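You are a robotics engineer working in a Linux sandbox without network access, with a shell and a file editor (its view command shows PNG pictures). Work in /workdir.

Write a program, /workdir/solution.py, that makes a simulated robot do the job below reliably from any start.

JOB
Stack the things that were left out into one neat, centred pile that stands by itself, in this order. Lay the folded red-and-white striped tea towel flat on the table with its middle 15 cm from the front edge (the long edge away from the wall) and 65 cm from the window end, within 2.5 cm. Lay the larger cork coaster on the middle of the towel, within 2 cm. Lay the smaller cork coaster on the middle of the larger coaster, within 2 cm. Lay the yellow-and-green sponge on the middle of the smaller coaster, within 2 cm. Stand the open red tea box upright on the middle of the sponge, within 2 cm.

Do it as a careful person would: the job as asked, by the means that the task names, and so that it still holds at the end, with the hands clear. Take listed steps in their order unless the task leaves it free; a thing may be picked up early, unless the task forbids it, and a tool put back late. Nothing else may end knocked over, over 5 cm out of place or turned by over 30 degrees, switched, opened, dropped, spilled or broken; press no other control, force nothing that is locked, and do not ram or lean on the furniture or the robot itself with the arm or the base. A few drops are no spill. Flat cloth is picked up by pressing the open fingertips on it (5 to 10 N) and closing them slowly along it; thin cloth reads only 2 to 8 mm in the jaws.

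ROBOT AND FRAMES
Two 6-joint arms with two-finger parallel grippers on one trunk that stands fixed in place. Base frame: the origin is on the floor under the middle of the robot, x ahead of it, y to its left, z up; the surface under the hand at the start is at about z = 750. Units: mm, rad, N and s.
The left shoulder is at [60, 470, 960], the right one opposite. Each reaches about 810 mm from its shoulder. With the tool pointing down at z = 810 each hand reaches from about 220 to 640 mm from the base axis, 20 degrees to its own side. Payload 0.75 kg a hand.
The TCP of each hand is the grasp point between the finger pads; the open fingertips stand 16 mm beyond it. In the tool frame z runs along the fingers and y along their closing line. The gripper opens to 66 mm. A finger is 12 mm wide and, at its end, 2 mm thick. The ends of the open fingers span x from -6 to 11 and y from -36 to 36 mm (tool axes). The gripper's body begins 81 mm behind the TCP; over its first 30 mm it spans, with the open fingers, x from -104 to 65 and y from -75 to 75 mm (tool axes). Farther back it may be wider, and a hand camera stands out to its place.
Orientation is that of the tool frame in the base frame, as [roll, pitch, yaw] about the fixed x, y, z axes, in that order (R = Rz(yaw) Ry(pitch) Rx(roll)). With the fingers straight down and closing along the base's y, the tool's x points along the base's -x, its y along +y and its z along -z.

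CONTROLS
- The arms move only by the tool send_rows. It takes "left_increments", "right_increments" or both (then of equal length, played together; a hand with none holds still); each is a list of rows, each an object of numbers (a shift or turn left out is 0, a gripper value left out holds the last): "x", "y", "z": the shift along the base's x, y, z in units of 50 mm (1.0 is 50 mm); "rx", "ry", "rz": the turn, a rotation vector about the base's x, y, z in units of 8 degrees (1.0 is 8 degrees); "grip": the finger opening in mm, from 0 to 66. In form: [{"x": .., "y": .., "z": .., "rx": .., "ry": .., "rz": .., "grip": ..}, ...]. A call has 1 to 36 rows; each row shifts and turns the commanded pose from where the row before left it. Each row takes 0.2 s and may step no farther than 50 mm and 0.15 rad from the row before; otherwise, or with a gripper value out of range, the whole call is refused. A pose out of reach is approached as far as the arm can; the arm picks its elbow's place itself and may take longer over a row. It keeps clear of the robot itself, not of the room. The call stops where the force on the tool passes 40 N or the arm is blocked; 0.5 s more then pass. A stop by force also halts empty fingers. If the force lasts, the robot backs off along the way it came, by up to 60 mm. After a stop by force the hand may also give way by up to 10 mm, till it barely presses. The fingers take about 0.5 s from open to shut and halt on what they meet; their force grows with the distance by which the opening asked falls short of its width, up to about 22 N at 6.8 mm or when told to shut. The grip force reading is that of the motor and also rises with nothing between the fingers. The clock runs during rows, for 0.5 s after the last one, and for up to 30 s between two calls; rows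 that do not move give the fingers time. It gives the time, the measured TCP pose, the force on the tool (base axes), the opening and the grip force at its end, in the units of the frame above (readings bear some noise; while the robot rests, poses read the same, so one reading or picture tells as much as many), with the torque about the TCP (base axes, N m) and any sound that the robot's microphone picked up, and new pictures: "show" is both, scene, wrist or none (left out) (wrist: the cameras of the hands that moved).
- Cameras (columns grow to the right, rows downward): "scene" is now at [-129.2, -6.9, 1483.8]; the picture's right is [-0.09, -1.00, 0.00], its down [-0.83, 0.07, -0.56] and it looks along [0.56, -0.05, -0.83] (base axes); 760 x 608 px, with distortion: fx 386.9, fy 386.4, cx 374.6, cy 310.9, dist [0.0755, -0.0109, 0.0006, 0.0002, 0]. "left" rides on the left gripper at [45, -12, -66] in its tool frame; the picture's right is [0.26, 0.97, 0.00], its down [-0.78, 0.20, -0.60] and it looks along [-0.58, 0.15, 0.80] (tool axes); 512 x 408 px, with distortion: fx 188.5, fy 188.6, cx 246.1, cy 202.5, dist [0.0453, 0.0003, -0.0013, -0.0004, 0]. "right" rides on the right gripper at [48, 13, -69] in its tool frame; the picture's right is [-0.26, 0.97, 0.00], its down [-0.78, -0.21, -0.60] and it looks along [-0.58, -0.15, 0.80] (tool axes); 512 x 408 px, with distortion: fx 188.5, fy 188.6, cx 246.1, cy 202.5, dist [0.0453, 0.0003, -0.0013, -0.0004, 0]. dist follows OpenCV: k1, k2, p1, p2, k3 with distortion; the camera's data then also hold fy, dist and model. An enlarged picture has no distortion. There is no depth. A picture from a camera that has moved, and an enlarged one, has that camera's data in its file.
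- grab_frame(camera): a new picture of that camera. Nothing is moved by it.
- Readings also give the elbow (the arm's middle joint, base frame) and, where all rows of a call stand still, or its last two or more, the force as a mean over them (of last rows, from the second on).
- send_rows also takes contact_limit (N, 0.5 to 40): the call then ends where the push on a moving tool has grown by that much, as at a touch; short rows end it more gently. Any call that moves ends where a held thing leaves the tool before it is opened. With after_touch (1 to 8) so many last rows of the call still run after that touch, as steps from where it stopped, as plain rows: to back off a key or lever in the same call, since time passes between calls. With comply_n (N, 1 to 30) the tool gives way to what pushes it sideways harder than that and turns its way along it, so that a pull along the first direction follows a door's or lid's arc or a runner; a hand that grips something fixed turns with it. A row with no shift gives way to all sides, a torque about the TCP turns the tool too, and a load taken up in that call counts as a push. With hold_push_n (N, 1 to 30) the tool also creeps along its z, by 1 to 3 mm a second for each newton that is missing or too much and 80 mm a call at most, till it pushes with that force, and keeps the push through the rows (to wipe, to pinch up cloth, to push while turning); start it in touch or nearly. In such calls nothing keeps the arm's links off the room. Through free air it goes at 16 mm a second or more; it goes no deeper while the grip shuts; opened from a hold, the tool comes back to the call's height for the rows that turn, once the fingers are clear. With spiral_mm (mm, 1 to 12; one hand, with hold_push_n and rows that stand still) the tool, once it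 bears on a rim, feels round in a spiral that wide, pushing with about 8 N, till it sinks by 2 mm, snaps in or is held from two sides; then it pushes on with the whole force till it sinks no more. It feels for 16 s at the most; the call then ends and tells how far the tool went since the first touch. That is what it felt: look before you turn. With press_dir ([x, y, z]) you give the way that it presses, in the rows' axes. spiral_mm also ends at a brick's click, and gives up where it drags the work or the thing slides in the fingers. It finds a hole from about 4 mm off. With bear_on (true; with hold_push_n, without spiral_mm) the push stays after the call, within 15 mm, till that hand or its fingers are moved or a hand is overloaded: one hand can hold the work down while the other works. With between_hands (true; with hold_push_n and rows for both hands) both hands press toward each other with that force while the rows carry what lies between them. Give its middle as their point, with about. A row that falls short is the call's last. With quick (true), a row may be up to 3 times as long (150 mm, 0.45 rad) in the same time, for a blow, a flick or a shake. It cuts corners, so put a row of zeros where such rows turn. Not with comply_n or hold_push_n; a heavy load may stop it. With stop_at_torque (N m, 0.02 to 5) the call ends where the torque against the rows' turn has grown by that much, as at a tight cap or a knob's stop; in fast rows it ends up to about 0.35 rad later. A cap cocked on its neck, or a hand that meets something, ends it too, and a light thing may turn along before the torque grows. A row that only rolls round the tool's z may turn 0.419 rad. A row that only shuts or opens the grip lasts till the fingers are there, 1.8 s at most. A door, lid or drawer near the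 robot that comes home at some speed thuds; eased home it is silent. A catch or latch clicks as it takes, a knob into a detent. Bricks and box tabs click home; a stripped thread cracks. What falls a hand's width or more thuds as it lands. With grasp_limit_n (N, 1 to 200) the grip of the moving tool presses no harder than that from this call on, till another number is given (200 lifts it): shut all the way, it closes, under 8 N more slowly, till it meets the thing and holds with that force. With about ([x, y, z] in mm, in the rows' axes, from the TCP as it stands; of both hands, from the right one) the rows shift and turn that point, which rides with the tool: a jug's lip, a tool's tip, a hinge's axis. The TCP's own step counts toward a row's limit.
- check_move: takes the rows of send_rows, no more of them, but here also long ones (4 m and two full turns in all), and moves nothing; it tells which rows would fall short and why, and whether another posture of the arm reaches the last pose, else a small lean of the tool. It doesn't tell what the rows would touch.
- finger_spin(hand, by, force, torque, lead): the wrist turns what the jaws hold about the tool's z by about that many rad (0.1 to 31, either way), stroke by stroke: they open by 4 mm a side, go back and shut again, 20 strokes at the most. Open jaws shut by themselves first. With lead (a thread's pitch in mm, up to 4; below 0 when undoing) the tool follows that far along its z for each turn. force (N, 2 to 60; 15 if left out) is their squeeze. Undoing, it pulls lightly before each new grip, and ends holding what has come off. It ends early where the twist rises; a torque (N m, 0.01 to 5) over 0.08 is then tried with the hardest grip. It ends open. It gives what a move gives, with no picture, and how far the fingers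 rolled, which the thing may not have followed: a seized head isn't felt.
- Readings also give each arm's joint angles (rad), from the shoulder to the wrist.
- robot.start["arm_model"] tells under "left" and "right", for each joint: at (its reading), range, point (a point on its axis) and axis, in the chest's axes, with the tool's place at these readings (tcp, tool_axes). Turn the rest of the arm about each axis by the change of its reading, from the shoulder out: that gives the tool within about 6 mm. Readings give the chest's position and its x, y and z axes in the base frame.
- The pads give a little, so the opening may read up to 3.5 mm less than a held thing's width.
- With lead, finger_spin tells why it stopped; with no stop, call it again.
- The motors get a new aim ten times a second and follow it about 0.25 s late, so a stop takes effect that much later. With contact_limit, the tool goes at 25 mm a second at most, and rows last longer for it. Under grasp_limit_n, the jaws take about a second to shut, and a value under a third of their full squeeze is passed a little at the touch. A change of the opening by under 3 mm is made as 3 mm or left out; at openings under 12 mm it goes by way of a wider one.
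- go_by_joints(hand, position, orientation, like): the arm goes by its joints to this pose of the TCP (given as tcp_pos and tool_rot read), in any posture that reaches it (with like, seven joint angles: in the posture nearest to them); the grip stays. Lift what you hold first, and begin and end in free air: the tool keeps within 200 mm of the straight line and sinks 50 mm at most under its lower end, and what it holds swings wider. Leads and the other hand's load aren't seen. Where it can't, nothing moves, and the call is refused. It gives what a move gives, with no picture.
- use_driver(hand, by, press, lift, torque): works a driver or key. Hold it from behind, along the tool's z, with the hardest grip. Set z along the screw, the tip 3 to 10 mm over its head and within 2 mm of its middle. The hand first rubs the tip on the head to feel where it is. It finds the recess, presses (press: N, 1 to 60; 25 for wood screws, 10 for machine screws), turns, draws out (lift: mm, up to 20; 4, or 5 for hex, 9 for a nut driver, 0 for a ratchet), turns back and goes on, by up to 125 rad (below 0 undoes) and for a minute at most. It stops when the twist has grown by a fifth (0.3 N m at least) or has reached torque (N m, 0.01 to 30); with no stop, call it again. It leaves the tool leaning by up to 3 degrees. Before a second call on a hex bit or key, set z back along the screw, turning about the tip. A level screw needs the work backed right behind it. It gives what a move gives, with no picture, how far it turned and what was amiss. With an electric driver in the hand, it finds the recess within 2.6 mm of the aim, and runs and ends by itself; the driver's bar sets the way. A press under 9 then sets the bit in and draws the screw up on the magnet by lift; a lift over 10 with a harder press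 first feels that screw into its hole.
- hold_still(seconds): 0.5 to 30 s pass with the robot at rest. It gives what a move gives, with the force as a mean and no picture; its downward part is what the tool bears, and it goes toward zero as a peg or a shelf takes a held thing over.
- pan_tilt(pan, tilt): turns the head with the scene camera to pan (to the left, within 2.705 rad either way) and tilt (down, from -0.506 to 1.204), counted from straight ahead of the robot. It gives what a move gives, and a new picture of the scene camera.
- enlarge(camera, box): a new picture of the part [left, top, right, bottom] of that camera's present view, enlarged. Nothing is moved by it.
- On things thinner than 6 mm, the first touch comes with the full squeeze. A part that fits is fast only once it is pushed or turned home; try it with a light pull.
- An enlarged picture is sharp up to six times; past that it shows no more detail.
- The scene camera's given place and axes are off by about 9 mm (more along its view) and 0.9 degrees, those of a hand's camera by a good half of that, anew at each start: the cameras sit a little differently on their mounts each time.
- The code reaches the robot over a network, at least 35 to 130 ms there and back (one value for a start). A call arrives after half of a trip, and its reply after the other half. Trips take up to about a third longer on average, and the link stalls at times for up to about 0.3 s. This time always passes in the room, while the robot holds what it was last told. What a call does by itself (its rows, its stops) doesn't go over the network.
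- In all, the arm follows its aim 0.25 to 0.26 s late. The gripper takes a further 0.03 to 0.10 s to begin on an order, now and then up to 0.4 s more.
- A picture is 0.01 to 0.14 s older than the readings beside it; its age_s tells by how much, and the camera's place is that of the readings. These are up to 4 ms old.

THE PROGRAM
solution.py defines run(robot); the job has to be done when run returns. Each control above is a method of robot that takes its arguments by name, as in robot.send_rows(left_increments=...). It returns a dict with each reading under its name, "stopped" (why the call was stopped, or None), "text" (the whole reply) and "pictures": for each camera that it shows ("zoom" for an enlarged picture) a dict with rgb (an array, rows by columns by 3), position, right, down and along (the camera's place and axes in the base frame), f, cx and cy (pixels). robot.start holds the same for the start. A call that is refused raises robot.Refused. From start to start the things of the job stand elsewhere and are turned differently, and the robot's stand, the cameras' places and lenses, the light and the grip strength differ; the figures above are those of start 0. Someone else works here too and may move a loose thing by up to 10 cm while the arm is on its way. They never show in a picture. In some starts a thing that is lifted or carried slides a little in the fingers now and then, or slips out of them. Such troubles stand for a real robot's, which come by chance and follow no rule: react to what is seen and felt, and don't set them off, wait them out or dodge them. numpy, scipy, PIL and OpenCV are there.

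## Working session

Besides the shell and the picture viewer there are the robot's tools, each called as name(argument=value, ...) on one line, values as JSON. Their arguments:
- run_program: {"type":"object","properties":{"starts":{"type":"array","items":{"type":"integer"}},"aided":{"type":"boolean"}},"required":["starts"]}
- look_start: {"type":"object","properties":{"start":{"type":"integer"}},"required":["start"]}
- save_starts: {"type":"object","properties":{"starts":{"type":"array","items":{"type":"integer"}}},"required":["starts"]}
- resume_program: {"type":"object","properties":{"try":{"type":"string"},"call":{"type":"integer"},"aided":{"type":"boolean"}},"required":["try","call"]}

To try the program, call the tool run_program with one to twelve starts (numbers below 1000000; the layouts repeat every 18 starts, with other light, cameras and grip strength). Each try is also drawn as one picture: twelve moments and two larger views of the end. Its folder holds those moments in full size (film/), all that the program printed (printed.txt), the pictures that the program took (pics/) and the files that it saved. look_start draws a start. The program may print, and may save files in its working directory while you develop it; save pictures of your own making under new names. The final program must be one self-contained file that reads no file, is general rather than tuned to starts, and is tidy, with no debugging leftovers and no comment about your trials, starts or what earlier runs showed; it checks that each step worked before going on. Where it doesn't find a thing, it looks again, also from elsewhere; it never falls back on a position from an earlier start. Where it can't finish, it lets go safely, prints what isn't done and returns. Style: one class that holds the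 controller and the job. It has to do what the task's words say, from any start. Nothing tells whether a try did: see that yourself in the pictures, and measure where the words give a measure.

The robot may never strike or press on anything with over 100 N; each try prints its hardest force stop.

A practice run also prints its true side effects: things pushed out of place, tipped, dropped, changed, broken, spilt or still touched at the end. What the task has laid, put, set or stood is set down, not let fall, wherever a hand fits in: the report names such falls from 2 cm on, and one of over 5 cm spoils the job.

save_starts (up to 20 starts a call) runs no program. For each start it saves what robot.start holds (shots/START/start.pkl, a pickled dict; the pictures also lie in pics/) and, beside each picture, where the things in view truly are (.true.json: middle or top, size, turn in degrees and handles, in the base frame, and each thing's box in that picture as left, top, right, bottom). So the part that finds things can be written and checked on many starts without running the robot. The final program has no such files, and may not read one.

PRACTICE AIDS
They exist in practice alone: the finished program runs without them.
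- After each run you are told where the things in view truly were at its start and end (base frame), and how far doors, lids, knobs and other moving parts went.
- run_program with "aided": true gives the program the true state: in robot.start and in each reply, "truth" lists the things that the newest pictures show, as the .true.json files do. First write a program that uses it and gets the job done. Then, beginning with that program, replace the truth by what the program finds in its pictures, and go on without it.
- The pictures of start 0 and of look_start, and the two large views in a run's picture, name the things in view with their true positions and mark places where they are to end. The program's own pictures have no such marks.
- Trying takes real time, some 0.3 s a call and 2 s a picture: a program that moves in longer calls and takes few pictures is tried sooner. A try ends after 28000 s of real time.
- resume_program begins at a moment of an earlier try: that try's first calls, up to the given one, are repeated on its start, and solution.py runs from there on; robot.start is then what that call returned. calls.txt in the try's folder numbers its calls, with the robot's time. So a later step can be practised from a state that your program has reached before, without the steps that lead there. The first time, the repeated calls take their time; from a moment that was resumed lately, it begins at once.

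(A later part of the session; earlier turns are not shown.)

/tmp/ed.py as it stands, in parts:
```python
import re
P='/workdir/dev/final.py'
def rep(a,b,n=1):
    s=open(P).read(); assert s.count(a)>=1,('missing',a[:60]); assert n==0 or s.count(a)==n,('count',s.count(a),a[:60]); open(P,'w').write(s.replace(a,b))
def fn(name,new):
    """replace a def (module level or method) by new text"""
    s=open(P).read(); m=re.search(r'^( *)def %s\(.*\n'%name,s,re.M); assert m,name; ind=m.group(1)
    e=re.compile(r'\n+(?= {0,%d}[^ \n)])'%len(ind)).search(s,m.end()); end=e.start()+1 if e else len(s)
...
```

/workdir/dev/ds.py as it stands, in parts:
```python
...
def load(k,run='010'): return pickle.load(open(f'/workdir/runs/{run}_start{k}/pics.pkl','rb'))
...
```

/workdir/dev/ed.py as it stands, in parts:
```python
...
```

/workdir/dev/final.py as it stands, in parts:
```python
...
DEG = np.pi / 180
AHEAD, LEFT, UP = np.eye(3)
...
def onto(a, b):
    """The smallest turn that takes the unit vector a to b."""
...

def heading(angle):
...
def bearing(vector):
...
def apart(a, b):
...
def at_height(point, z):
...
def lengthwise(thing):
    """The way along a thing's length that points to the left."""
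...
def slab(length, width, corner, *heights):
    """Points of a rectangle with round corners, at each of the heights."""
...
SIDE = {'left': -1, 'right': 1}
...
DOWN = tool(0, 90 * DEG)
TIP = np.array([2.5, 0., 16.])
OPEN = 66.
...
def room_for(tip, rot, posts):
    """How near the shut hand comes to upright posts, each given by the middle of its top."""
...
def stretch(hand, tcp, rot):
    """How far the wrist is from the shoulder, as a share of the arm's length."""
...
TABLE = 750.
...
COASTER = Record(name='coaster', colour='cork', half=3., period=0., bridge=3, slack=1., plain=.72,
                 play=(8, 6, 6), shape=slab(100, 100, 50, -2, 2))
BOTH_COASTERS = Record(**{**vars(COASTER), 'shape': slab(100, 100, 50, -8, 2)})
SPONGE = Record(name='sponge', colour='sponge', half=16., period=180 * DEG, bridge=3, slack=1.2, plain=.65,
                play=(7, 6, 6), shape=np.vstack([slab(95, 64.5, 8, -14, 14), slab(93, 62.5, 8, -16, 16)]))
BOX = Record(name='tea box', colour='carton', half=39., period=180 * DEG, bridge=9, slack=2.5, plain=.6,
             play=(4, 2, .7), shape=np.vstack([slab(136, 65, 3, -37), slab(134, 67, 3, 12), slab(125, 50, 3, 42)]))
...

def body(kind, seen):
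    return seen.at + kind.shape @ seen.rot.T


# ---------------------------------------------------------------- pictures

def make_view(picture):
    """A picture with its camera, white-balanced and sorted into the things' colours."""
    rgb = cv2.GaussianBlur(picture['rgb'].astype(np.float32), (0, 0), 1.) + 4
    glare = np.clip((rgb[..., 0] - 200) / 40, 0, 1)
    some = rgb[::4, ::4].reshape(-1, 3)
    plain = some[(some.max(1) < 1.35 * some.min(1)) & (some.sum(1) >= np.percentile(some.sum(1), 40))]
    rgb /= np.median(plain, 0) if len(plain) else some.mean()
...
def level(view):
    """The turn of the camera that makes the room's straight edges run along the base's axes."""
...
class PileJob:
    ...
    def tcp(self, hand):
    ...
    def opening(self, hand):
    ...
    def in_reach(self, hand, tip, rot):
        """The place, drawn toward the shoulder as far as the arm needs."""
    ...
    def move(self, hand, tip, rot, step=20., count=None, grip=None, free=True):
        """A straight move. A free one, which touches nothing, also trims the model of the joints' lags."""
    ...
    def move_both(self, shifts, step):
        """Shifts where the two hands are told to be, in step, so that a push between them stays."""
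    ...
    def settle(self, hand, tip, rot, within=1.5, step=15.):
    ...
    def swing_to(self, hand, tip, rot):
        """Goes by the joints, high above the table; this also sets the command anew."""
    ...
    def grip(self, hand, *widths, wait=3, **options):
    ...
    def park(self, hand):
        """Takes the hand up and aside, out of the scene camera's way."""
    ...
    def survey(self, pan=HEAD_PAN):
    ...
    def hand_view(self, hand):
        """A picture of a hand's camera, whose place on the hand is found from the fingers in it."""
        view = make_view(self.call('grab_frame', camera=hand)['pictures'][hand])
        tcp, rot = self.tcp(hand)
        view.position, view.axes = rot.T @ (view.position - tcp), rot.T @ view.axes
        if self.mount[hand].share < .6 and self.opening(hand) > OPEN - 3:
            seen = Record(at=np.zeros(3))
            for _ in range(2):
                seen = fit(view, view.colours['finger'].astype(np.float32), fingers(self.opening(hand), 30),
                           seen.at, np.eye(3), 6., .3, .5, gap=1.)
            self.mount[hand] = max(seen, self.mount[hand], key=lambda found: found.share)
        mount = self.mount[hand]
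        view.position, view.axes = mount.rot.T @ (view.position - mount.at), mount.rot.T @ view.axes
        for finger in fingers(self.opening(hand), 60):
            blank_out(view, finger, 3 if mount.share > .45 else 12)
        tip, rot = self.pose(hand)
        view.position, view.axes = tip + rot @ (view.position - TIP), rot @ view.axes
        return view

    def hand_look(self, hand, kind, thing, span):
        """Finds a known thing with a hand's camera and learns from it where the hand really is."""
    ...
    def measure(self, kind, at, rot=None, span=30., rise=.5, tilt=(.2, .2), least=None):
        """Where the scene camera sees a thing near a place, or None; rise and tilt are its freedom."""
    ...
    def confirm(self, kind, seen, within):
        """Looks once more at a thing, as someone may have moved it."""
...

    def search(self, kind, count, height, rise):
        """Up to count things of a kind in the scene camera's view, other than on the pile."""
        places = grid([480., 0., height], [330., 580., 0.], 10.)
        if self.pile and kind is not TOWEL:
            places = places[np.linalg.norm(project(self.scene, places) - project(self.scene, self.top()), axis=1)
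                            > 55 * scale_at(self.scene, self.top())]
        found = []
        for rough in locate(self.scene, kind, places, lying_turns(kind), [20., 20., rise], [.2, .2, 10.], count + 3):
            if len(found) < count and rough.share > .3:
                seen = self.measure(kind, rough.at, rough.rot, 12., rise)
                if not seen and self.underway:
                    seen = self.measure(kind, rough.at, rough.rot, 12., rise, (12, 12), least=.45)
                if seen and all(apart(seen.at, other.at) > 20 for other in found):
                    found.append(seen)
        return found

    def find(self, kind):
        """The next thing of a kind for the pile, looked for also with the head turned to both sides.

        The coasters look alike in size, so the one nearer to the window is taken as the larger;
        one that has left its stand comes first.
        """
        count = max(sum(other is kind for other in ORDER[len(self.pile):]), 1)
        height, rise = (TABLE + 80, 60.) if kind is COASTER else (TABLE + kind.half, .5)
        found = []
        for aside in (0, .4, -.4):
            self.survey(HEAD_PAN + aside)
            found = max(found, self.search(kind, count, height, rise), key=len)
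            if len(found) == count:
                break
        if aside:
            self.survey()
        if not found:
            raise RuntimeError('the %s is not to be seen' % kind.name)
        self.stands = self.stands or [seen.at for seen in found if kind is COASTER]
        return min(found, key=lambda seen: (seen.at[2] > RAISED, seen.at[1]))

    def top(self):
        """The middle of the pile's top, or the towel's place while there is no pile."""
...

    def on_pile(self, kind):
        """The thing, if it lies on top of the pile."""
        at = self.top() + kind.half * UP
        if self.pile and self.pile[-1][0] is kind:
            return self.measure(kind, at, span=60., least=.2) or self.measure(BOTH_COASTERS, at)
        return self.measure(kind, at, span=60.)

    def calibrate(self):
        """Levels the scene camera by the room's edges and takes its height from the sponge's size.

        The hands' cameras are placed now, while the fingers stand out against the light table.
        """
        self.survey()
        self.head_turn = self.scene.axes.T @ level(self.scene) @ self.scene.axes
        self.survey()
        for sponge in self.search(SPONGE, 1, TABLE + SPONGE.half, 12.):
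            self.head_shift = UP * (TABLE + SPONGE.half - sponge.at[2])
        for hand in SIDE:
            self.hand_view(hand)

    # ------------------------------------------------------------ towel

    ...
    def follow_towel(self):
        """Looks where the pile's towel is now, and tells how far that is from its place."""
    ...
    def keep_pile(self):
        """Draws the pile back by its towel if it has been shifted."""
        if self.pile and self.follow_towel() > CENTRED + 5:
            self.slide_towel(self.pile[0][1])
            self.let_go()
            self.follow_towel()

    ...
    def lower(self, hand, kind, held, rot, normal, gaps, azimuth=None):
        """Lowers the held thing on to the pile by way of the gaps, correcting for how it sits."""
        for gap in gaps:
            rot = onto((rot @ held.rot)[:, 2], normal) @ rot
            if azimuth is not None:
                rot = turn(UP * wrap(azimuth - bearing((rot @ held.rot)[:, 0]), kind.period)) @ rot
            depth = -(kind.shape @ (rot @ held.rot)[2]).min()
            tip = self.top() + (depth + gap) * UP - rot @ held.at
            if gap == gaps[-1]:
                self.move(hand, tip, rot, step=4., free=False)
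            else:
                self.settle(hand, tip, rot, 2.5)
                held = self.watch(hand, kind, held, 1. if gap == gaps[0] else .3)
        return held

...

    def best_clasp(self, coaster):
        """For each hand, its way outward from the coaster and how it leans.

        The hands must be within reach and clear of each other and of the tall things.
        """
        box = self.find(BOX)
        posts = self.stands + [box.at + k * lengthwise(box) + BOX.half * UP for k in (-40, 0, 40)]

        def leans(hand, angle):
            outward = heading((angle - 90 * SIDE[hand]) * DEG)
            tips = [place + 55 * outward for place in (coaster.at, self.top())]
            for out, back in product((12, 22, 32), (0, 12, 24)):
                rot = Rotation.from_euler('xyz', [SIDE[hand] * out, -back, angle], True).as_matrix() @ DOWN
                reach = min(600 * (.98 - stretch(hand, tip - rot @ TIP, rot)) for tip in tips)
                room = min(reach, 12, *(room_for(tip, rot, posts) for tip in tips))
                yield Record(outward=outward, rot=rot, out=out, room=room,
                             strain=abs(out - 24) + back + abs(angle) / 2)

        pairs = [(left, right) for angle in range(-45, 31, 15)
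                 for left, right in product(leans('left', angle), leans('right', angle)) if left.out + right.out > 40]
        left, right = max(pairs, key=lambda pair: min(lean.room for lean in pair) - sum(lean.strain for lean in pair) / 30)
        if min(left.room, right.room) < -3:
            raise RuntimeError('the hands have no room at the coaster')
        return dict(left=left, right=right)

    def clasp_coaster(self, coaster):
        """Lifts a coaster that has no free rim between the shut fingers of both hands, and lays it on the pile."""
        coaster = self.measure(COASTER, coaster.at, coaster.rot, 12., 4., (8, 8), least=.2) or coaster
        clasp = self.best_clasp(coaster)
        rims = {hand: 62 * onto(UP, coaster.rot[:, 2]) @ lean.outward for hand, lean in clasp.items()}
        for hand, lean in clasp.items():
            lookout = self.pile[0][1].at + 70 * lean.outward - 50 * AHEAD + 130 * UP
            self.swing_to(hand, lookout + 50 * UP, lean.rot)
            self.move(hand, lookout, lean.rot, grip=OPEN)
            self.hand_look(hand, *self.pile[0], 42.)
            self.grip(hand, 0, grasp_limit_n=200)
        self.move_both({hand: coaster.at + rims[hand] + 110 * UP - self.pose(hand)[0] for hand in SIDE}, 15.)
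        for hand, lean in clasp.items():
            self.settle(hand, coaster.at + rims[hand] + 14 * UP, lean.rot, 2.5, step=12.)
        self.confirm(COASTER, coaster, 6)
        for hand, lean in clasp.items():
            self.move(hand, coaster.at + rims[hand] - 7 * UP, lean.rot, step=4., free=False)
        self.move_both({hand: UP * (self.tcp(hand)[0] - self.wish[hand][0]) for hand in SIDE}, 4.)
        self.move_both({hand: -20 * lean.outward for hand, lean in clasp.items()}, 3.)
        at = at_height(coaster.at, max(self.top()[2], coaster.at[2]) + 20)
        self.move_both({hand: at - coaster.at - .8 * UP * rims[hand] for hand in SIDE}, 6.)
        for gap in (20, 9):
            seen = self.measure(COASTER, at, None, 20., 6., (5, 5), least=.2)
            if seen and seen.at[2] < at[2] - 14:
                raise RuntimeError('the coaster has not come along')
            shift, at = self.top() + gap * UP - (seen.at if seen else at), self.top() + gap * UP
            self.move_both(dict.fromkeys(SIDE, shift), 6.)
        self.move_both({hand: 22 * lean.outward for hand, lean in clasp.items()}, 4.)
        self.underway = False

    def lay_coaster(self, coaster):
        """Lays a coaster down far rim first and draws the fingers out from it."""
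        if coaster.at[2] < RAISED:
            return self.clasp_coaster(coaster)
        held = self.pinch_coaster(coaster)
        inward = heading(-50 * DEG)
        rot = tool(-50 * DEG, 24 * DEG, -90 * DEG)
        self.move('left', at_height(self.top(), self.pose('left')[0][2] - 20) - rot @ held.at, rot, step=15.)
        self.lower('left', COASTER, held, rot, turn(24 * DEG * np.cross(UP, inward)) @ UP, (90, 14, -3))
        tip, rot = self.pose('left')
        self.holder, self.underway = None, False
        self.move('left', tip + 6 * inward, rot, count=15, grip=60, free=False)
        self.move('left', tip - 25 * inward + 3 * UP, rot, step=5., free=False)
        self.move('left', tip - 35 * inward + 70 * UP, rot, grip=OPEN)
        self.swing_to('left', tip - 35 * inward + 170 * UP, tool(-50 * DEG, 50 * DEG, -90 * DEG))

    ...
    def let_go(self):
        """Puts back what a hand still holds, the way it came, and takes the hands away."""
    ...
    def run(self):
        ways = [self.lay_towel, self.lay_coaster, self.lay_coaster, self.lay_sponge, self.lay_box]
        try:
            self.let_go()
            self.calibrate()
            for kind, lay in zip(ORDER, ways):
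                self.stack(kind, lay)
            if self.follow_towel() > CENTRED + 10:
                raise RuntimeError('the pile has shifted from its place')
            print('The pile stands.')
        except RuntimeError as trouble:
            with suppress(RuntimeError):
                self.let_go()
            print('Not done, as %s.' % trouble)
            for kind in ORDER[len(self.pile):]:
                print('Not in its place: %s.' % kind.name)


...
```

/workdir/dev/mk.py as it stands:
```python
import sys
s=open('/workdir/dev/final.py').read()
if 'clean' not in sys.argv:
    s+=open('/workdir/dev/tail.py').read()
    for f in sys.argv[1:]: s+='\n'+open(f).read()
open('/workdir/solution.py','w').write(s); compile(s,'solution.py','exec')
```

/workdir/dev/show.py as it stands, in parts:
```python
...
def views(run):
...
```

```bash
cd /workdir; grep -v '#' runs/017_start53/log.txt | cut -c1-175 | sed -n '1,60p' | grep -n 'towel\|==\|!!\|STOP\|sponge' | head -40; ls runs/017_start53
```

```text
1: v2 measure sponge exp [629.1 281.6 758. ] <[618.4 275.1 768. ] yaw 90 tilt 0.0 sup 1.00 sh 1.00> TRUE [617.0, 277.0, 766.0] yaw None tilt None
3:== lay_towel
4: v4 measure tea towel exp [375.4 233.5 758.5] <[374.7 232.4 757.9] yaw 21 tilt 0.2 sup 0.96 sh 0.96> TRUE [373.0, 235.0, 758.0] yaw -69.0 tilt 0
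8:== slide tea towel <[374.7 232.4 757.9] yaw 21 tilt 0.2 sup 0.96 sh 0.96>
9: v5 measure tea towel exp [374.7 232.4 757.9] <[374.8 233.6 757.6] yaw 21 tilt 0.2 sup 0.91 sh 0.62> TRUE [373.0, 235.0, 758.0] yaw -69.0 tilt 0
10: v6 measure tea towel exp [403.2 56.7 757.6] <[402.5 62.7 757.2] yaw 10 tilt 0.2 sup 1.00 sh 0.70> TRUE [401.0, 64.0, 756.0] yaw -80.0 tilt 0
11: v7 measure tea towel exp [402.3 48.5 757.2] <[402.7 48.9 756.9] yaw 10 tilt 0.2 sup 1.00 sh 0.69> TRUE [401.0, 51.0, 757.0] yaw -80.0 tilt 0
12: v8 measure tea towel exp [402.2 48.5 757.9] <[401.2 45.8 757.4] yaw 10 tilt 0.1 sup 1.00 sh 1.00> TRUE [400.0, 48.0, 758.0] yaw -80.0 tilt 0
15:== lay_coaster <[549.9 -101.8 849.3] yaw -3 tilt 0.0 sup 0.99 sh 0.99>
16:== pinch_coaster <[549.9 -101.8 849.3] yaw -3 tilt 0.0 sup 0.99 sh 0.99>
20:== lower left coaster
26:== lay_coaster <[602.7 68.4 851.7] yaw -1 tilt 0.1 sup 0.99 sh 0.99>
27:== pinch_coaster <[602.7 68.4 851.7] yaw -1 tilt 0.1 sup 0.99 sh 0.99>
31:== lower left coaster
37: v25 measure sponge exp [619. 277.2 766. ] <[618.3 275.1 766. ] yaw 90 tilt 0.0 sup 1.00 sh 1.00> TRUE [617.0, 277.0, 766.0] yaw None tilt None
38:== lay_sponge <[618.3 275.1 766. ] yaw 90 tilt 0.0 sup 1.00 sh 1.00>
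39:== take_sponge <[618.3 275.1 766. ] yaw 90 tilt 0.0 sup 1.00 sh 1.00>
40: v26 look sponge off [-2.3 5.2 -0.9] skew [3.5 -0.7 -1.9] sup 0.99 sh 0.91 mount 0.69 [1.8 -1.5 7.1]
41: v27 look sponge off [-1.9 4.7 -0.2] skew [3.5 -0.7 -2.1] sup 1.00 sh 0.72 mount 0.69 [1.8 -1.5 7.1]
42:== lower left sponge
43: v28 measure sponge exp [404. 46.6 816.3] <[395.8 50.1 805.7] yaw -92 tilt 11.6 sup 0.77 sh 0.61> TRUE [402.0, 53.0, 795.0] yaw None tilt None
45: v29 measure sponge exp [403.8 46.7 803.4] <[401.7 44.6 803.4] yaw -92 tilt 1.3 sup 0.67 sh 0.52> TRUE [406.0, 48.0, 791.0] yaw None tilt None
47: v30 measure sponge exp [402.7 46. 793.9] <[389.5 52.1 793.6] yaw 102 tilt 0.1 sup 0.47 sh 0.47> TRUE [408.0, 57.0, 766.0] yaw None tilt None
49:== lay_box <[281.8 -249.4 789. ] yaw 90 tilt 0.1 sup 0.91 sh 0.91>
50: v33 look sponge off [22. 3.6 -25. ] skew [0.9 -1.2 -2.9] sup 0.98 sh 0.92 mount 0.69 [0.2 2.2 -0. ]
51: STOP stopped in row 4 (right hand): the force on the tool passed its limit at 40 N (the readings are from after the stop); the commanded pose is now the measured one | t: 163
calls.txt
film
film.png
log.txt
pics
printed.txt
solution.py
views.pkl
```

```bash
cd /workdir; python3 - <<'EOF'
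import pickle
V=pickle.load(open('runs/017_start53/views.pkl','rb'))
last=None
for i,v in enumerate(V):
    t=v.get('truth') or []
    s=' | '.join('%s %s'%(x['name'][:9],[int(c) for c in x['centre']]) for x in t if any(k in x['name'] for k in('towel','coaster','sponge')))
    if i>=22 and i<34: print(i,v.get('call'),round(v['state']['t']),s)
EOF
```

```text
22 69 94 folded te [401, 47, 758] | coaster [400, 50, 770] | coaster [397, 51, 809] | sponge [617, 277, 766]
23 76 108 folded te [401, 47, 758] | coaster [400, 50, 770] | coaster [401, 48, 776] | sponge [617, 277, 766]
24 77 108 folded te [401, 47, 758] | coaster [400, 50, 770] | coaster [401, 48, 776] | sponge [617, 277, 766]
25 78 108 folded te [401, 47, 758] | coaster [400, 50, 770] | coaster [401, 48, 776] | sponge [617, 277, 766]
26 82 114 folded te [401, 47, 758] | coaster [400, 50, 770] | coaster [401, 48, 776] | sponge [617, 277, 766]
27 84 116 folded te [401, 47, 758] | coaster [400, 50, 770] | coaster [401, 48, 776] | sponge [617, 277, 766]
28 94 135 folded te [368, -64, 758] | coaster [371, -53, 770] | coaster [371, -53, 776] | sponge [402, 53, 795]
29 98 139 folded te [368, -73, 758] | coaster [371, -59, 770] | coaster [371, -60, 776] | sponge [406, 48, 791]
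30 105 151 folded te [367, -77, 758] | coaster [370, -62, 770] | coaster [371, -63, 776] | sponge [408, 57, 766]
31 106 151 folded te [367, -77, 758] | coaster [370, -62, 770] | coaster [371, -63, 776] | sponge [408, 57, 766]
32 107 151 folded te [367, -77, 758] | coaster [370, -62, 770] | coaster [371, -63, 776] | sponge [408, 57, 766]
33 110 156 folded te [367, -77, 758] | coaster [370, -62, 770] | coaster [371, -63, 776] | sponge [408, 57, 766]
```

View /workdir/runs/017_start53/film.png

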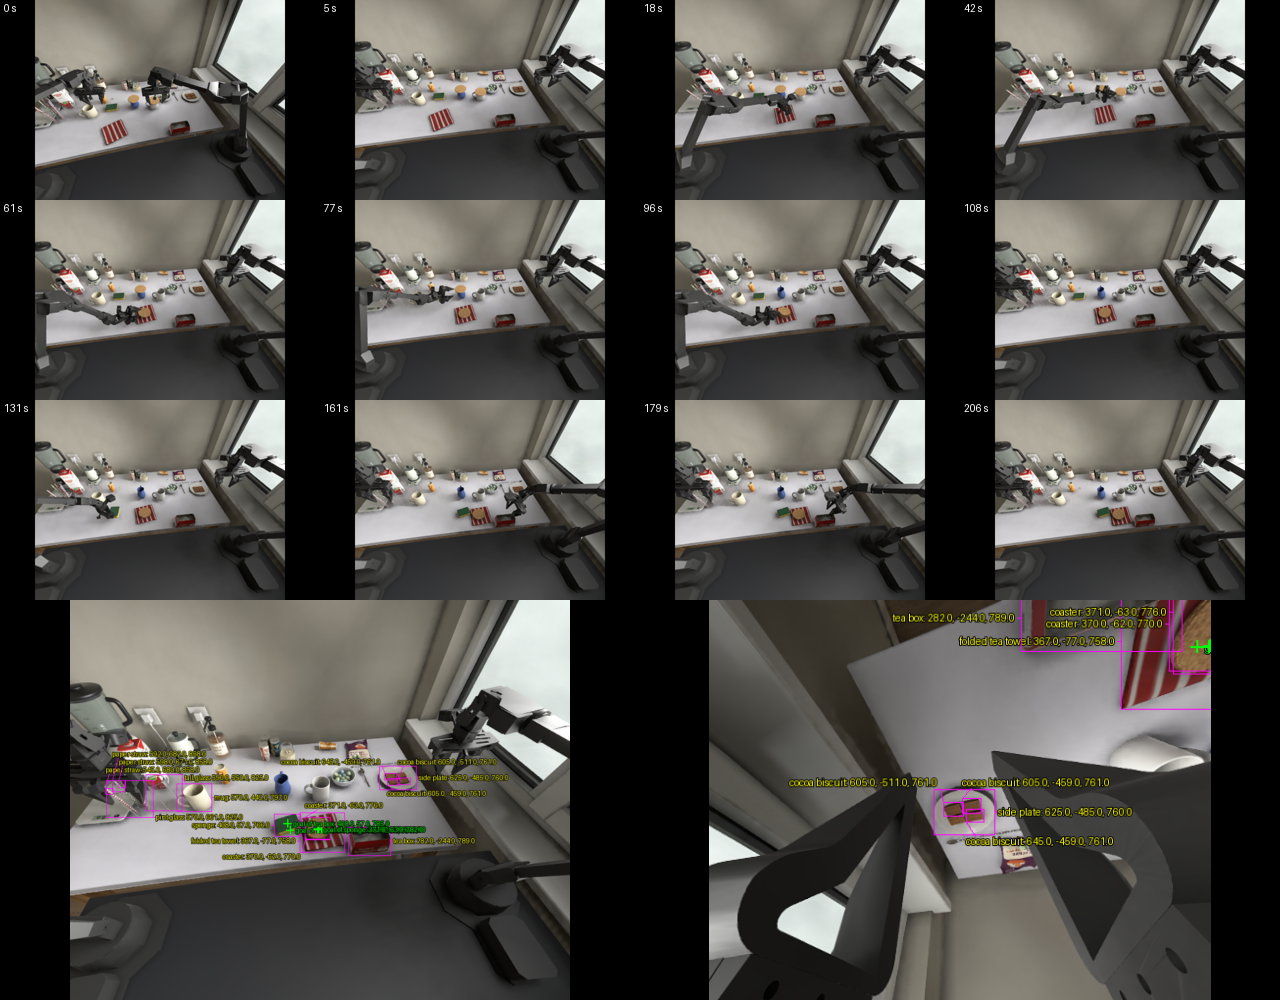

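```bash
cd /workdir/dev; cp final.py final_v3.py; cat > /tmp/e.py <<'EOF'
import sys; sys.path.insert(0,'/workdir/dev')
from ed import *
rep("if self.mount[hand].share < .6 and self.opening(hand) > OPEN - 3:", "if self.opening(hand) > OPEN - 3:")
fn('calibrate', '''
    def calibrate(self):
        """Places the hands' cameras while the fingers stand out against the light table, levels the
        scene camera by the room's edges and takes its height from the sponge's size."""
        for hand in SIDE:
            self.hand_view(hand)
            self.park(hand)
            self.hand_view(hand)
        self.survey()
        self.head_turn = self.scene.axes.T @ level(self.scene) @ self.scene.axes
        self.survey()
        for sponge in self.search(SPONGE, 1, 12.):
            self.head_shift = UP * (TABLE + SPONGE.half - sponge.at[2])
''')
rep("            self.let_go()\n            self.calibrate()", "            self.calibrate()")
rep('''    def search(self, kind, count, height, rise):
        """Up to count things of a kind in the scene camera's view, other than on the pile."""
''','''    def search(self, kind, count, rise=.5):
        """Up to count things of a kind in the scene camera's view, other than on the pile."""
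        height, rise = (TABLE + 80, 60.) if kind is COASTER else (TABLE + kind.half, rise)
''')
rep("        height, rise = (TABLE + 80, 60.) if kind is COASTER else (TABLE + kind.half, .5)\n","")
rep("self.search(kind, count, height, rise), key=len)","self.search(kind, count), key=len)")
fn('on_pile','''
    def on_pile(self, kind):
        """The thing, if it lies on top of the pile.

        One coaster on the other hardly shows, so it counts as lying there only if it is nowhere else.
        """
        if kind is COASTER:
            self.follow_towel()
        at = self.top() + kind.half * UP
        if not self.pile or self.pile[-1][0] is not kind:
            return self.measure(kind, at, span=60.)
        self.survey()
        if self.search(kind, 1):
            return None
        return self.measure(kind, at, span=60., least=.2) or not self.underway and self.measure(BOTH_COASTERS, at)
''')
rep('''def body(kind, seen):
    return seen.at + kind.shape @ seen.rot.T
''','''def body(kind, seen):
    return seen.at + kind.shape @ seen.rot.T


def depth(kind, rot):
    """How far a thing's lowest point lies under its middle."""
    return -(kind.shape @ rot[2]).min()


def reshaped(kind, shape):
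    return Record(**{**vars(kind), 'shape': shape})
''')
rep("BOTH_COASTERS = Record(**{**vars(COASTER), 'shape': slab(100, 100, 50, -8, 2)})\n","")
rep("return self.measure(kind, at, span=60., least=.2) or not self.underway and self.measure(BOTH_COASTERS, at)",
    "both = reshaped(kind, slab(100, 100, 50, -8, 2))\n        return self.measure(kind, at, span=60., least=.2) or not self.underway and self.measure(both, at)")
rep('''            depth = -(kind.shape @ (rot @ held.rot)[2]).min()
            tip = self.top() + (depth + gap) * UP - rot @ held.at''','''            tip = self.top() + (depth(kind, rot @ held.rot) + gap) * UP - rot @ held.at''')
fn('best_clasp','''
    def best_clasp(self, coaster):
        """For each hand, its way outward from the coaster and how it leans.

        The hands must be nearly level with each other, within reach and clear of the tall things.
        """
        box = self.find(BOX)
        posts = self.stands + [box.at + k * lengthwise(box) + BOX.half * UP for k in (-40, 0, 40)]

        def leans(hand, angle):
            outward = heading((angle - 90 * SIDE[hand]) * DEG)
            slope = abs(outward @ coaster.rot[:, 2])
            tips = [place + 55 * outward for place in (coaster.at, self.top())]
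            for out, back in product((12, 22, 32), (0, 12, 24)):
                rot = Rotation.from_euler('xyz', [SIDE[hand] * out, -back, angle], True).as_matrix() @ DOWN
                reach = min(600 * (.98 - stretch(hand, tip - rot @ TIP, rot)) for tip in tips)
                room = min(reach, 12, 100 * (.35 - slope), *(room_for(tip, rot, posts) for tip in tips))
                yield Record(outward=outward, rot=rot, out=out, room=room,
                             strain=(abs(out - 24) + back + abs(angle) / 2 + 100 * slope) / 30)

        pairs = [(left, right) for angle in range(-60, 46, 15)
                 for left, right in product(leans('left', angle), leans('right', angle)) if left.out + right.out > 40]
        left, right = max(pairs, key=lambda pair: min(lean.room for lean in pair) - sum(lean.strain for lean in pair))
        if min(left.room, right.room) < -3:
            raise RuntimeError('the hands have no room at the coaster')
        return dict(left=left, right=right)
''')
fn('clasp_coaster','''
    def clasp_coaster(self, coaster, clasp):
        """Sets the shut fingers of both hands down beside a coaster and presses them on its rim."""
        under = [(body(COASTER, seen) - coaster.at) @ coaster.rot for _, seen in self.pile[1:]
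                 if apart(seen.at, coaster.at) < 60]
        cork = reshaped(COASTER, np.vstack([COASTER.shape] + under))
        rims = {hand: coaster.at + 62 * onto(UP, coaster.rot[:, 2]) @ lean.outward for hand, lean in clasp.items()}
        for hand, lean in clasp.items():
            self.swing_to(hand, self.in_reach(hand, rims[hand] + 170 * UP, lean.rot), lean.rot)
            self.move(hand, self.in_reach(hand, rims[hand] + 110 * UP, lean.rot), lean.rot, grip=OPEN)
            self.hand_look(hand, cork, coaster, 42.)
            self.grip(hand, 0, grasp_limit_n=200)
            self.settle(hand, rims[hand] + 40 * UP, lean.rot, 4., step=12.)
            self.hand_look(hand, cork, coaster, 14.)
            self.settle(hand, rims[hand] + 16 * UP, lean.rot, 2.5, step=8.)
        self.confirm(COASTER, coaster, 6)
        for hand, lean in clasp.items():
            self.move(hand, rims[hand] - 11 * UP, lean.rot, step=4., free=False)
        self.move_both({hand: UP * (self.tcp(hand)[0] - self.wish[hand][0] - 1) for hand in SIDE}, 4.)
        self.move_both({hand: -20 * lean.outward for hand, lean in clasp.items()}, 3.)

    def lay_fallen_coaster(self, coaster):
        """Lifts a coaster that has no free rim between both hands and lays it on the pile, low rim first."""
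        coaster = self.measure(COASTER, coaster.at, coaster.rot, 12., 4., (8, 8), least=.2) or coaster
        clasp = self.best_clasp(coaster)
        self.clasp_coaster(coaster, clasp)
        at, rot = coaster.at, coaster.rot
        place = at_height(at, max(self.top()[2] + depth(COASTER, rot), at[2]) + 20)
        self.move_both({hand: place - at - 50 * UP * (onto(UP, rot[:, 2]) @ lean.outward)
                        for hand, lean in clasp.items()}, 6.)
        for gap in (20, 8):
            seen = self.measure(COASTER, place, rot, 20., 6., (10, 10), least=.2)
            if seen and seen.at[2] < place[2] - 14:
                raise RuntimeError('the coaster has not come along')
            at, rot = (seen.at, seen.rot) if seen else (place, rot)
            downhill = 50 * (1 - rot[2, 2]) * heading(bearing(rot[:, 2]))
            place = self.top() + downhill + (depth(COASTER, rot) + gap) * UP
            self.move_both(dict.fromkeys(SIDE, place - at), 6.)
        if depth(COASTER, rot) > 12:
            self.move_both(dict.fromkeys(SIDE, -10 * UP), 4.)
            self.move_both(dict.fromkeys(SIDE, self.top() + 22 * UP - place), 4.)
        self.move_both({hand: 22 * lean.outward for hand, lean in clasp.items()}, 4.)
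        self.underway = False
''')
rep("            return self.clasp_coaster(coaster)","            return self.lay_fallen_coaster(coaster)")
EOF
python3 /tmp/e.py && cd /workdir && python3 dev/mk.py dev/x6.py
```

```text
(no output)
```

run_program(starts=[54,55,58,9,25,28], aided=true)

```text
start 54: the program ran to its end; ended at 178 s after 213 calls; force stops 0; side effects: none; picture: runs/027_start54/film.png
truly, at the start (base frame, mm): folded tea towel middle [289.0, 324.0, 758.0], turned 66.0 degrees; table top [580.0, 150.0, 750.0], turned -90.0 degrees; coaster middle [500.0, -100.0, 848.0], turned -90.0 degrees; coaster middle [550.0, 70.0, 853.0], turned -90.0 degrees; sponge middle [575.0, 260.0, 766.0]; tea box middle [395.0, -156.0, 789.0], turned -90.0 degrees; milk jug middle [568.0, 70.0, 800.0], turned 0.0 degrees; mug middle [510.0, -82.0, 797.0], turned 90.0 degrees; mug middle [520.0, 445.0, 797.0], turned 110.0 degrees; blue ice cream ball middle [563.0, -220.0, 779.0], turned -10.0 degrees; green ice cream ball middle [581.0, -188.0, 779.0], turned -50.0 degrees; blue ice cream ball middle [580.0, -208.0, 767.0], turned 110.0 degrees; green ice cream ball middle [578.0, -233.0, 767.0], turned 150.0 degrees; green ice cream ball middle [618.0, -188.0, 779.0], turned -90.0 degrees; small bowl middle [600.0, -220.0, 773.0], turned -90.0 degrees
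truly, at the end (base frame, mm): folded tea towel middle [359.0, 57.0, 758.0], turned 90.0 degrees; table top [580.0, 150.0, 750.0], turned -90.0 degrees; coaster middle [355.0, 51.0, 770.0], turned -98.0 degrees; coaster middle [530.0, 93.0, 799.0], turned -91.0 degrees; sponge middle [575.0, 260.0, 766.0]; tea box middle [395.0, -156.0, 789.0], turned -90.0 degrees; mug middle [520.0, 445.0, 797.0], turned 110.0 degrees; tall glass middle [540.0, 550.0, 825.0], turned -90.0 degrees; paper straw middle [495.0, 680.0, 858.0], turned 145.0 degrees; paper straw middle [502.0, 686.0, 858.0], turned 134.0 degrees; cocoa biscuit middle [555.0, -459.0, 761.0], turned -90.0 degrees; pint glass middle [520.0, 661.0, 825.0], turned -90.0 degrees; cocoa biscuit middle [555.0, -511.0, 761.0], turned -86.0 degrees; side plate middle [575.0, -485.0, 760.0], turned -90.0 degrees; cocoa biscuit middle [595.0, -459.0, 761.0], turned -94.0 degrees; cocoa biscuit middle [595.0, -511.0, 761.0], turned -86.0 degrees
truly, parts that move: window handle turns from 0 (shut) to 90 (open) degrees: 0 at the start, 0 to 0 on the way, 0 at the end
Looking again, as the left hand has lost its hold.
Looking again, as the coaster is not to be seen.
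Looking again, as the coaster is not to be seen.
Looking again, as the coaster is not to be seen.
Looking again, as the coaster is not to be seen.
Looking again, as the coaster is not to be seen.
Not done, as the coaster does not come to its place.
Not in its place: coaster.

start 55: the program ran to its end; ended at 196 s after 171 calls; force stops 0; side effects: coaster was dropped, not set down; mat was dropped, not set down; coaster was let fall 10 cm into its place; coaster was let fall 8 cm into its place; picture: runs/027_start55/film.png
truly, at the start (base frame, mm): folded tea towel middle [327.0, 249.0, 758.0], turned -161.0 degrees; table top [630.0, 150.0, 750.0], turned -90.0 degrees; coaster middle [550.0, -100.0, 848.0], turned -90.0 degrees; coaster middle [600.0, 70.0, 853.0], turned -90.0 degrees; sponge middle [517.0, 289.0, 766.0]; tea box middle [394.0, -282.0, 789.0], turned -90.0 degrees; mug middle [560.0, -82.0, 797.0], turned 90.0 degrees; blue ice cream ball middle [613.0, -220.0, 779.0], turned -10.0 degrees; green ice cream ball middle [631.0, -188.0, 779.0], turned -50.0 degrees; milk jug middle [618.0, 70.0, 800.0], turned 0.0 degrees; blue ice cream ball middle [630.0, -208.0, 767.0], turned 110.0 degrees; small bowl middle [650.0, -220.0, 773.0], turned -90.0 degrees; green ice cream ball middle [668.0, -188.0, 779.0], turned -90.0 degrees; green ice cream ball middle [650.0, -220.0, 767.0], turned -90.0 degrees; green ice cream ball middle [649.0, -245.0, 767.0], turned -50.0 degrees; green ice cream ball middle [671.0, -208.0, 767.0], turned 30.0 degrees
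truly, at the end (base frame, mm): folded tea towel middle [403.0, 45.0, 758.0], turned -169.0 degrees; table top [630.0, 150.0, 750.0], turned -90.0 degrees; coaster middle [394.0, 51.0, 770.0], turned -81.0 degrees; coaster middle [548.0, 83.0, 799.0], turned -83.0 degrees; sponge middle [517.0, 289.0, 766.0]; tea box middle [394.0, -282.0, 789.0], turned -90.0 degrees; mug middle [570.0, 445.0, 797.0], turned 110.0 degrees; tall glass middle [590.0, 550.0, 825.0], turned -90.0 degrees; paper straw middle [545.0, 680.0, 858.0], turned 145.0 degrees; pint glass middle [569.0, 661.0, 825.0], turned -90.0 degrees; paper straw middle [592.0, 682.0, 858.0], turned 48.0 degrees; cocoa biscuit middle [605.0, -459.0, 761.0], turned -90.0 degrees; cocoa biscuit middle [605.0, -511.0, 761.0], turned -86.0 degrees; side plate middle [625.0, -485.0, 760.0], turned -90.0 degrees
Looking again, as the left hand has lost its hold.
Looking again, as the left hand has lost its hold.
Looking again, as the coaster is not where it was.
Looking again, as the coaster is not where it was.
Looking again, as the coaster is not where it was.
Looking again, as the coaster is not where it was.
Not done, as the coaster does not come to its place.
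Not in its place: coaster.

start 58: the program ran to its end; ended at 508 s after 360 calls; force stops 5, the hardest at 40 N; side effects: mat was dropped, not set down; coaster was let fall 10 cm into its place; picture: runs/027_start58/film.png
truly, at the start (base frame, mm): folded tea towel middle [378.0, 308.0, 758.0], turned 117.0 degrees; table top [630.0, 150.0, 750.0], turned -90.0 degrees; coaster middle [550.0, -100.0, 848.0], turned -90.0 degrees; coaster middle [600.0, 70.0, 853.0], turned -90.0 degrees; sponge middle [609.0, 296.0, 766.0]; tea box middle [466.0, -229.0, 789.0], turned -90.0 degrees; mug middle [560.0, -82.0, 797.0], turned 90.0 degrees; milk jug middle [618.0, 70.0, 800.0], turned 0.0 degrees; blue ice cream ball middle [613.0, -220.0, 779.0], turned -10.0 degrees; green ice cream ball middle [631.0, -188.0, 779.0], turned -50.0 degrees; blue ice cream ball middle [630.0, -208.0, 767.0], turned 110.0 degrees; mug middle [570.0, 445.0, 797.0], turned 110.0 degrees; green ice cream ball middle [628.0, -233.0, 767.0], turned 150.0 degrees; small bowl middle [650.0, -220.0, 773.0], turned -90.0 degrees; green ice cream ball middle [668.0, -188.0, 779.0], turned -90.0 degrees; green ice cream ball middle [650.0, -221.0, 767.0], turned -90.0 degrees
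truly, at the end (base frame, mm): folded tea towel middle [397.0, 54.0, 758.0], turned 96.0 degrees; table top [630.0, 150.0, 750.0], turned -90.0 degrees; coaster middle [389.0, 59.0, 770.0], turned -80.0 degrees; coaster middle [544.0, 123.0, 753.0], turned -78.0 degrees; sponge middle [609.0, 296.0, 766.0]; tea box middle [466.0, -229.0, 789.0], turned -90.0 degrees; mug middle [570.0, 445.0, 797.0], turned 110.0 degrees; tall glass middle [590.0, 550.0, 825.0], turned -90.0 degrees; cocoa biscuit middle [605.0, -459.0, 761.0], turned -90.0 degrees; pint glass middle [570.0, 661.0, 825.0], turned -90.0 degrees; cocoa biscuit middle [605.0, -511.0, 761.0], turned -86.0 degrees; side plate middle [625.0, -485.0, 760.0], turned -90.0 degrees; cocoa biscuit middle [645.0, -459.0, 761.0], turned -94.0 degrees
Looking again, as the left hand has lost its hold.
Looking again, as the coaster is not where it was.
Looking again, as the left hand has lost its hold.
Looking again, as an arm was stopped (stopped in row 9 (right hand): the force on the tool passed its limit at 40 N (the readings are from after the stop); the commanded pose is now the measured one).
Looking again, as an arm was stopped (stopped in row 9 (right hand): the force on the tool passed its limit at 40 N (the readings are from after the stop); the commanded pose is now the measured one).
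Looking again, as an arm was stopped (stopped in row 9 (right hand): the force on the tool passed its limit at 40 N (the readings are from after the stop); the commanded pose is now the measured one).
Looking again, as an arm was stopped (stopped in row 8 (right hand): the force on the tool passed its limit at 40 N (the readings are from after the stop); the commanded pose is now the measured one).
Not done, as an arm was stopped (stopped in row 3 (right hand): the force on the tool passed its limit at 40 N (the readings are from after the stop); the commanded pose is now the measured one).
Not in its place: coaster.

start 9: the program ran to its end; ended at 333 s after 265 calls; force stops 4, the hardest at 40 N; side effects: none; picture: runs/027_start9/film.png
truly, at the start (base frame, mm): folded tea towel middle [412.0, 314.0, 758.0], turned -76.0 degrees; table top [680.0, 150.0, 750.0], turned -90.0 degrees; coaster middle [600.0, -100.0, 848.0], turned -90.0 degrees; coaster middle [650.0, 70.0, 853.0], turned -90.0 degrees; sponge middle [581.0, 247.0, 766.0]; tea box middle [335.0, -327.0, 789.0], turned -90.0 degrees; mug middle [610.0, -82.0, 797.0], turned 90.0 degrees; milk jug middle [668.0, 70.0, 800.0], turned 0.0 degrees; blue ice cream ball middle [663.0, -220.0, 779.0], turned -10.0 degrees; green ice cream ball middle [681.0, -188.0, 779.0], turned -50.0 degrees; blue ice cream ball middle [680.0, -208.0, 767.0], turned 110.0 degrees
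truly, at the end (base frame, mm): folded tea towel middle [463.0, 43.0, 758.0], turned -93.0 degrees; table top [680.0, 150.0, 750.0], turned -90.0 degrees; coaster middle [460.0, 48.0, 770.0], turned -81.0 degrees; coaster middle [524.0, 143.0, 763.0], turned -146.0 degrees; sponge middle [578.0, 247.0, 766.0]; tea box middle [335.0, -327.0, 789.0], turned -90.0 degrees; window handle middle [296.0, -699.0, 1287.0], turned to 0.0 degrees (shut 0.0, open 90.0); mug middle [620.0, 445.0, 797.0], turned 110.0 degrees; tall glass middle [640.0, 550.0, 825.0], turned -90.0 degrees
truly, parts that move: window handle turns from 0 (shut) to 90 (open) degrees: 0 at the start, 0 to 0 on the way, 0 at the end
Looking again, as the left hand has lost its hold.
Looking again, as the left hand has lost its hold.
Looking again, as an arm was stopped (stopped in row 9 (right hand): the force on the tool passed its limit at 40 N (the readings are from after the stop); the commanded pose is now the measured one).
Looking again, as an arm was stopped (stopped in row 9 (right hand): the force on the tool passed its limit at 40 N (the readings are from after the stop); the commanded pose is now the measured one).
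Looking again, as an arm was stopped (stopped in row 9 (right hand): the force on the tool passed its limit at 40 N (the readings are from after the stop); the commanded pose is now the measured one).
Looking again, as an arm was stopped (stopped in row 9 (right hand): the force on the tool passed its limit at 40 N (the readings are from after the stop); the commanded pose is now the measured one).
Not done, as the coaster does not come to its place.
Not in its place: coaster.

start 25: the program ran to its end; ended at 180 s after 163 calls; force stops 0; side effects: mat was dropped, not set down; coaster was dropped, not set down; coaster was let fall 10 cm into its place; coaster was let fall 8 cm into its place; picture: runs/027_start25/film.png
truly, at the start (base frame, mm): folded tea towel middle [370.0, 250.0, 758.0], turned -90.0 degrees; table top [630.0, 150.0, 750.0], turned -90.0 degrees; coaster middle [550.0, -100.0, 848.0], turned -90.0 degrees; coaster middle [600.0, 70.0, 853.0], turned -90.0 degrees; sponge middle [593.0, 177.0, 766.0]; tea box middle [421.0, -113.0, 789.0], turned -90.0 degrees; mug middle [560.0, -82.0, 797.0], turned 90.0 degrees; mug middle [570.0, 445.0, 797.0], turned 110.0 degrees; blue ice cream ball middle [613.0, -220.0, 779.0], turned -10.0 degrees; green ice cream ball middle [631.0, -188.0, 779.0], turned -50.0 degrees; milk jug middle [618.0, 70.0, 800.0], turned 0.0 degrees; blue ice cream ball middle [630.0, -208.0, 767.0], turned 110.0 degrees; small bowl middle [650.0, -220.0, 773.0], turned -90.0 degrees; green ice cream ball middle [650.0, -221.0, 767.0], turned -90.0 degrees; green ice cream ball middle [668.0, -188.0, 779.0], turned -90.0 degrees; green ice cream ball middle [649.0, -245.0, 767.0],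 turned -50.0 degrees
truly, at the end (base frame, mm): folded tea towel middle [397.0, 45.0, 758.0], turned -90.0 degrees; table top [630.0, 150.0, 750.0], turned -90.0 degrees; coaster middle [399.0, 45.0, 770.0], turned -75.0 degrees; coaster middle [574.0, -14.0, 753.0], turned 122.0 degrees; sponge middle [593.0, 177.0, 766.0]; tea box middle [421.0, -113.0, 789.0], turned -90.0 degrees; mug middle [570.0, 445.0, 797.0], turned 110.0 degrees; paper straw middle [573.0, 631.0, 858.0], turned -84.0 degrees; paper straw middle [585.0, 635.0, 858.0], turned -50.0 degrees; tall glass middle [590.0, 550.0, 825.0], turned -90.0 degrees; cocoa biscuit middle [605.0, -459.0, 761.0], turned -90.0 degrees; pint glass middle [570.0, 661.0, 825.0], turned -90.0 degrees; cocoa biscuit middle [605.0, -511.0, 761.0], turned -86.0 degrees; side plate middle [625.0, -485.0, 760.0], turned -90.0 degrees; cocoa biscuit middle [645.0, -459.0, 761.0], turned -94.0 degrees
truly, parts that move: window handle turns from 0 (shut) to 90 (open) degrees: 0 at the start, 0 to 0 on the way, 0 at the end
Looking again, as the left hand has lost its hold.
Looking again, as the left hand has lost its hold.
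Looking again, as the hands have no room at the coaster.
Looking again, as the hands have no room at the coaster.
Looking again, as the hands have no room at the coaster.
Looking again, as the hands have no room at the coaster.
Not done, as the coaster does not come to its place.
Not in its place: coaster.

start 28: the program ran to its end; ended at 76 s after 94 calls; force stops 0; side effects: mat was dropped, not set down; coaster was let fall 10 cm into its place; picture: runs/027_start28/film.png
truly, at the start (base frame, mm): folded tea towel middle [402.0, 191.0, 758.0], turned 7.0 degrees; table top [680.0, 150.0, 750.0], turned -90.0 degrees; coaster middle [600.0, -100.0, 848.0], turned -90.0 degrees; coaster middle [650.0, 70.0, 853.0], turned -90.0 degrees; sponge middle [647.0, 310.0, 766.0]; tea box middle [454.0, -124.0, 789.0], turned -90.0 degrees; mug middle [610.0, -82.0, 797.0], turned 90.0 degrees; mug middle [620.0, 445.0, 797.0], turned 110.0 degrees; milk jug middle [668.0, 70.0, 800.0], turned 0.0 degrees; blue ice cream ball middle [663.0, -220.0, 779.0], turned -10.0 degrees; green ice cream ball middle [681.0, -188.0, 779.0], turned -50.0 degrees; small bowl middle [700.0, -220.0, 773.0], turned -90.0 degrees; green ice cream ball middle [718.0, -188.0, 779.0], turned -90.0 degrees; green ice cream ball middle [700.0, -220.0, 767.0], turned -90.0 degrees; green ice cream ball middle [699.0, -245.0, 767.0], turned -50.0 degrees
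truly, at the end (base frame, mm): folded tea towel middle [449.0, 48.0, 758.0], turned 0.0 degrees; table top [680.0, 150.0, 750.0], turned -90.0 degrees; coaster middle [539.0, -40.0, 763.0], turned -87.0 degrees; coaster middle [650.0, 70.0, 853.0], turned -90.0 degrees; sponge middle [647.0, 310.0, 766.0]; tea box middle [454.0, -124.0, 789.0], turned -90.0 degrees; mug middle [620.0, 445.0, 797.0], turned 110.0 degrees; tall glass middle [640.0, 550.0, 825.0], turned -90.0 degrees
Looking again, as the left hand has lost its hold.
Looking again, as the hands have no room at the coaster.
Looking again, as the hands have no room at the coaster.
Looking again, as the hands have no room at the coaster.
Looking again, as the hands have no room at the coaster.
Not done, as the coaster does not come to its place.
Not in its place: coaster.
Not in its place: coaster.
```

```bash
cd /workdir; for s in 58 9; do echo == $s; n=$(grep -n 'STOP stopped.*right hand' runs/027_start$s/log.txt | head -1 | cut -d: -f1); sed -n "$((n-17)),$((n+1))p" runs/027_start$s/log.txt | grep -v 'move l' | cut -c1-170; done; echo; grep -n 'opening in row\|!!\|clasp_coaster' runs/027_start54/log.txt | cut -c1-200 | head
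```

```text
== 58
 v89 look coaster off [-9.3 8.7 2.3] skew [-2.2 0.2 -0. ] sup 0.98 sh 0.98 mount 0.68 [-1.2 0.2 -3.4]
 #231 grip l [556.9 145.8 857.5] F [1. 0. 5.] op 0.0 24.5 [25 49 51 22 76 5]
 v90 look coaster off [-9. 10.6 0.9] skew [-0.7 0.4 0. ] sup 0.97 sh 0.83 mount 0.68 [-1.2 0.2 -3.4]
 #235 swing_to r [514.3 36.1 920.8] [0.2 0.7 1.5] F [-4. -6. 2.] op 0.0 25.4 [46 48 46 7 53 55]
 #236 move r [513.6 36.2 859.9] [-0.5 0.8 0.7] F [5. 5. 7.] op 66.0 0.0 [46 50 53 9 43 53]
 v91 look coaster off [-7.6 18.6 8.2] skew [-1.6 2.7 -0. ] sup 0.99 sh 0.99 mount 0.68 [-6.1 2.2 6.2]
 #238 grip r [518.6 16.5 845.2] F [-20. -22. 0.] op 0.0 24.8 [46 51 53 9 44 53]
 #239 move r [512.5 35.2 787.2] [-1.7 -0.2 -2.1] F [-5. -8. 4.] op 0.0 25.0 [48 56 54 7 34 54]
 v92 look coaster off [-11.4 19.8 10.1] skew [-1.3 3.2 0. ] sup 0.91 sh 0.78 mount 0.68 [-6.1 2.2 6.2]
 #241 move r [514.5 35.9 766.3] [0.4 0.6 1.1] F [3. -0. 5.] op 0.0 25.2 [49 58 56 6 30 55]
 v93 measure coaster exp [530.2 95.3 749.3] <[530.2 95.4 749.2] yaw 13 tilt 0.2 sup 0.85 sh 0.76> TRUE [525.0, 106.0, 753.0] yaw -87.0 tilt 180
 #244 move r [516.6 39.3 748.3] [2.4 3.9 10.1] F [-16. -18. 10.] op 0.0 25.7 [49 60 55 6 27 55]
 #245 both l [546.5 157. 747.8] [0.2 1.8 1.4] F [9. -4. -6.]
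 #245 both r [512.6 36. 748.4] [-1.5 0.6 1.2] F [19. 22. -9.]
 STOP stopped in row 9 (right hand): the force on the tool passed its limit at 40 | 
!! move_both RuntimeError('an arm was stopped (stopped in row 9 (right hand): the force on the tool passed its limit at 40 N (the readings are from after the stop); the c
== 9
 v56 look coaster off [-8.4 -3.9 4.6] skew [-0.1 -0.4 0.1] sup 0.72 sh 0.51 mount 0.69 [0.6 1. 6.4]
 #128 swing_to r [464.3 71. 948.5] [-0.2 -0.2 1.5] F [-16. -23. -3.] op 0.0 23.7 [55 48 39 -6 61 101]
 #129 move r [469.4 79.8 885.6] [-1.1 0.7 -1.2] F [-2. -2. 5.] op 66.0 0.1 [55 52 43 -6 54 102]
 v57 look coaster off [-3.2 -15.6 0.9] skew [-1.6 -3.7 1.2] sup 0.87 sh 0.87 mount 0.70 [5.7 2.9 1. ]
 #131 grip r [473.3 95.4 881.2] F [4. 6. 5.] op 0.0 25.7 [55 53 43 -6 54 102]
 #132 move r [471. 79.9 818.9] [0.6 0.7 2.1] F [2. 4. 5.] op 0.0 25.5 [53 53 55 -2 42 101]
 v58 look coaster off [-2.1 -14.3 2.3] skew [-1.2 -3.9 1.2] sup 0.88 sh 0.63 mount 0.70 [5.7 2.9 1. ]
 #134 move r [474. 81.7 798. ] [3.6 2.5 5.2] F [-4. -4. 5.] op 0.0 25.4 [53 55 54 -3 39 102]
 #135 move r [469.3 78.3 788.3] [-1.2 -0.9 -4.5] F [2. 0. 3.] op 0.0 26.1 [53 56 55 -3 40 102]
 #136 move r [470. 79.3 792. ] [-0.4 0.2 -0.8] F [0. -0. -8.] op 0.0 26.0 [53 56 54 -2 41 102]
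 v59 measure coaster exp [514.3 120.8 763.1] <[514.2 121. 763.2] yaw -14 tilt 18.1 sup 1.00 sh 0.53> TRUE [505.0, 116.0, 768.0] yaw -140.0 tilt 18
 #139 move r [470.6 79.5 768.7] [0.2 0.3 2.9] F [2. 2. 6.] op 0.0 25.9 [53 58 54 -2 38 102]
 #140 both l [557.9 164.5 747.5] [-0.2 2. 0.8] F [24. -10. -7.]
 #140 both r [470.6 78.4 768.9] [0.2 -0.7 1.2] F [4. 6. -8.]
 STOP stopped in row 9 (right hand): the force on the tool passed its limit at 40 | 
!! move_both RuntimeError('an arm was stopped (stopped in row 9 (right hand): the force on the tool passed its limit at 40 N (the readings are from after the stop); the c

44:== opening in row 7 of 17
46:!! move RuntimeError('the left hand has lost its hold')
60:== clasp_coaster <[446.6 18.4 762.2] yaw 8 tilt 12.8 sup 0.96 sh 0.96> l out [0.7 0.7] z [13.4 -42.8 -89.4] w -2 r out [-0.7 -0.7] z [61.9 13.1 -77.5] w 8
```

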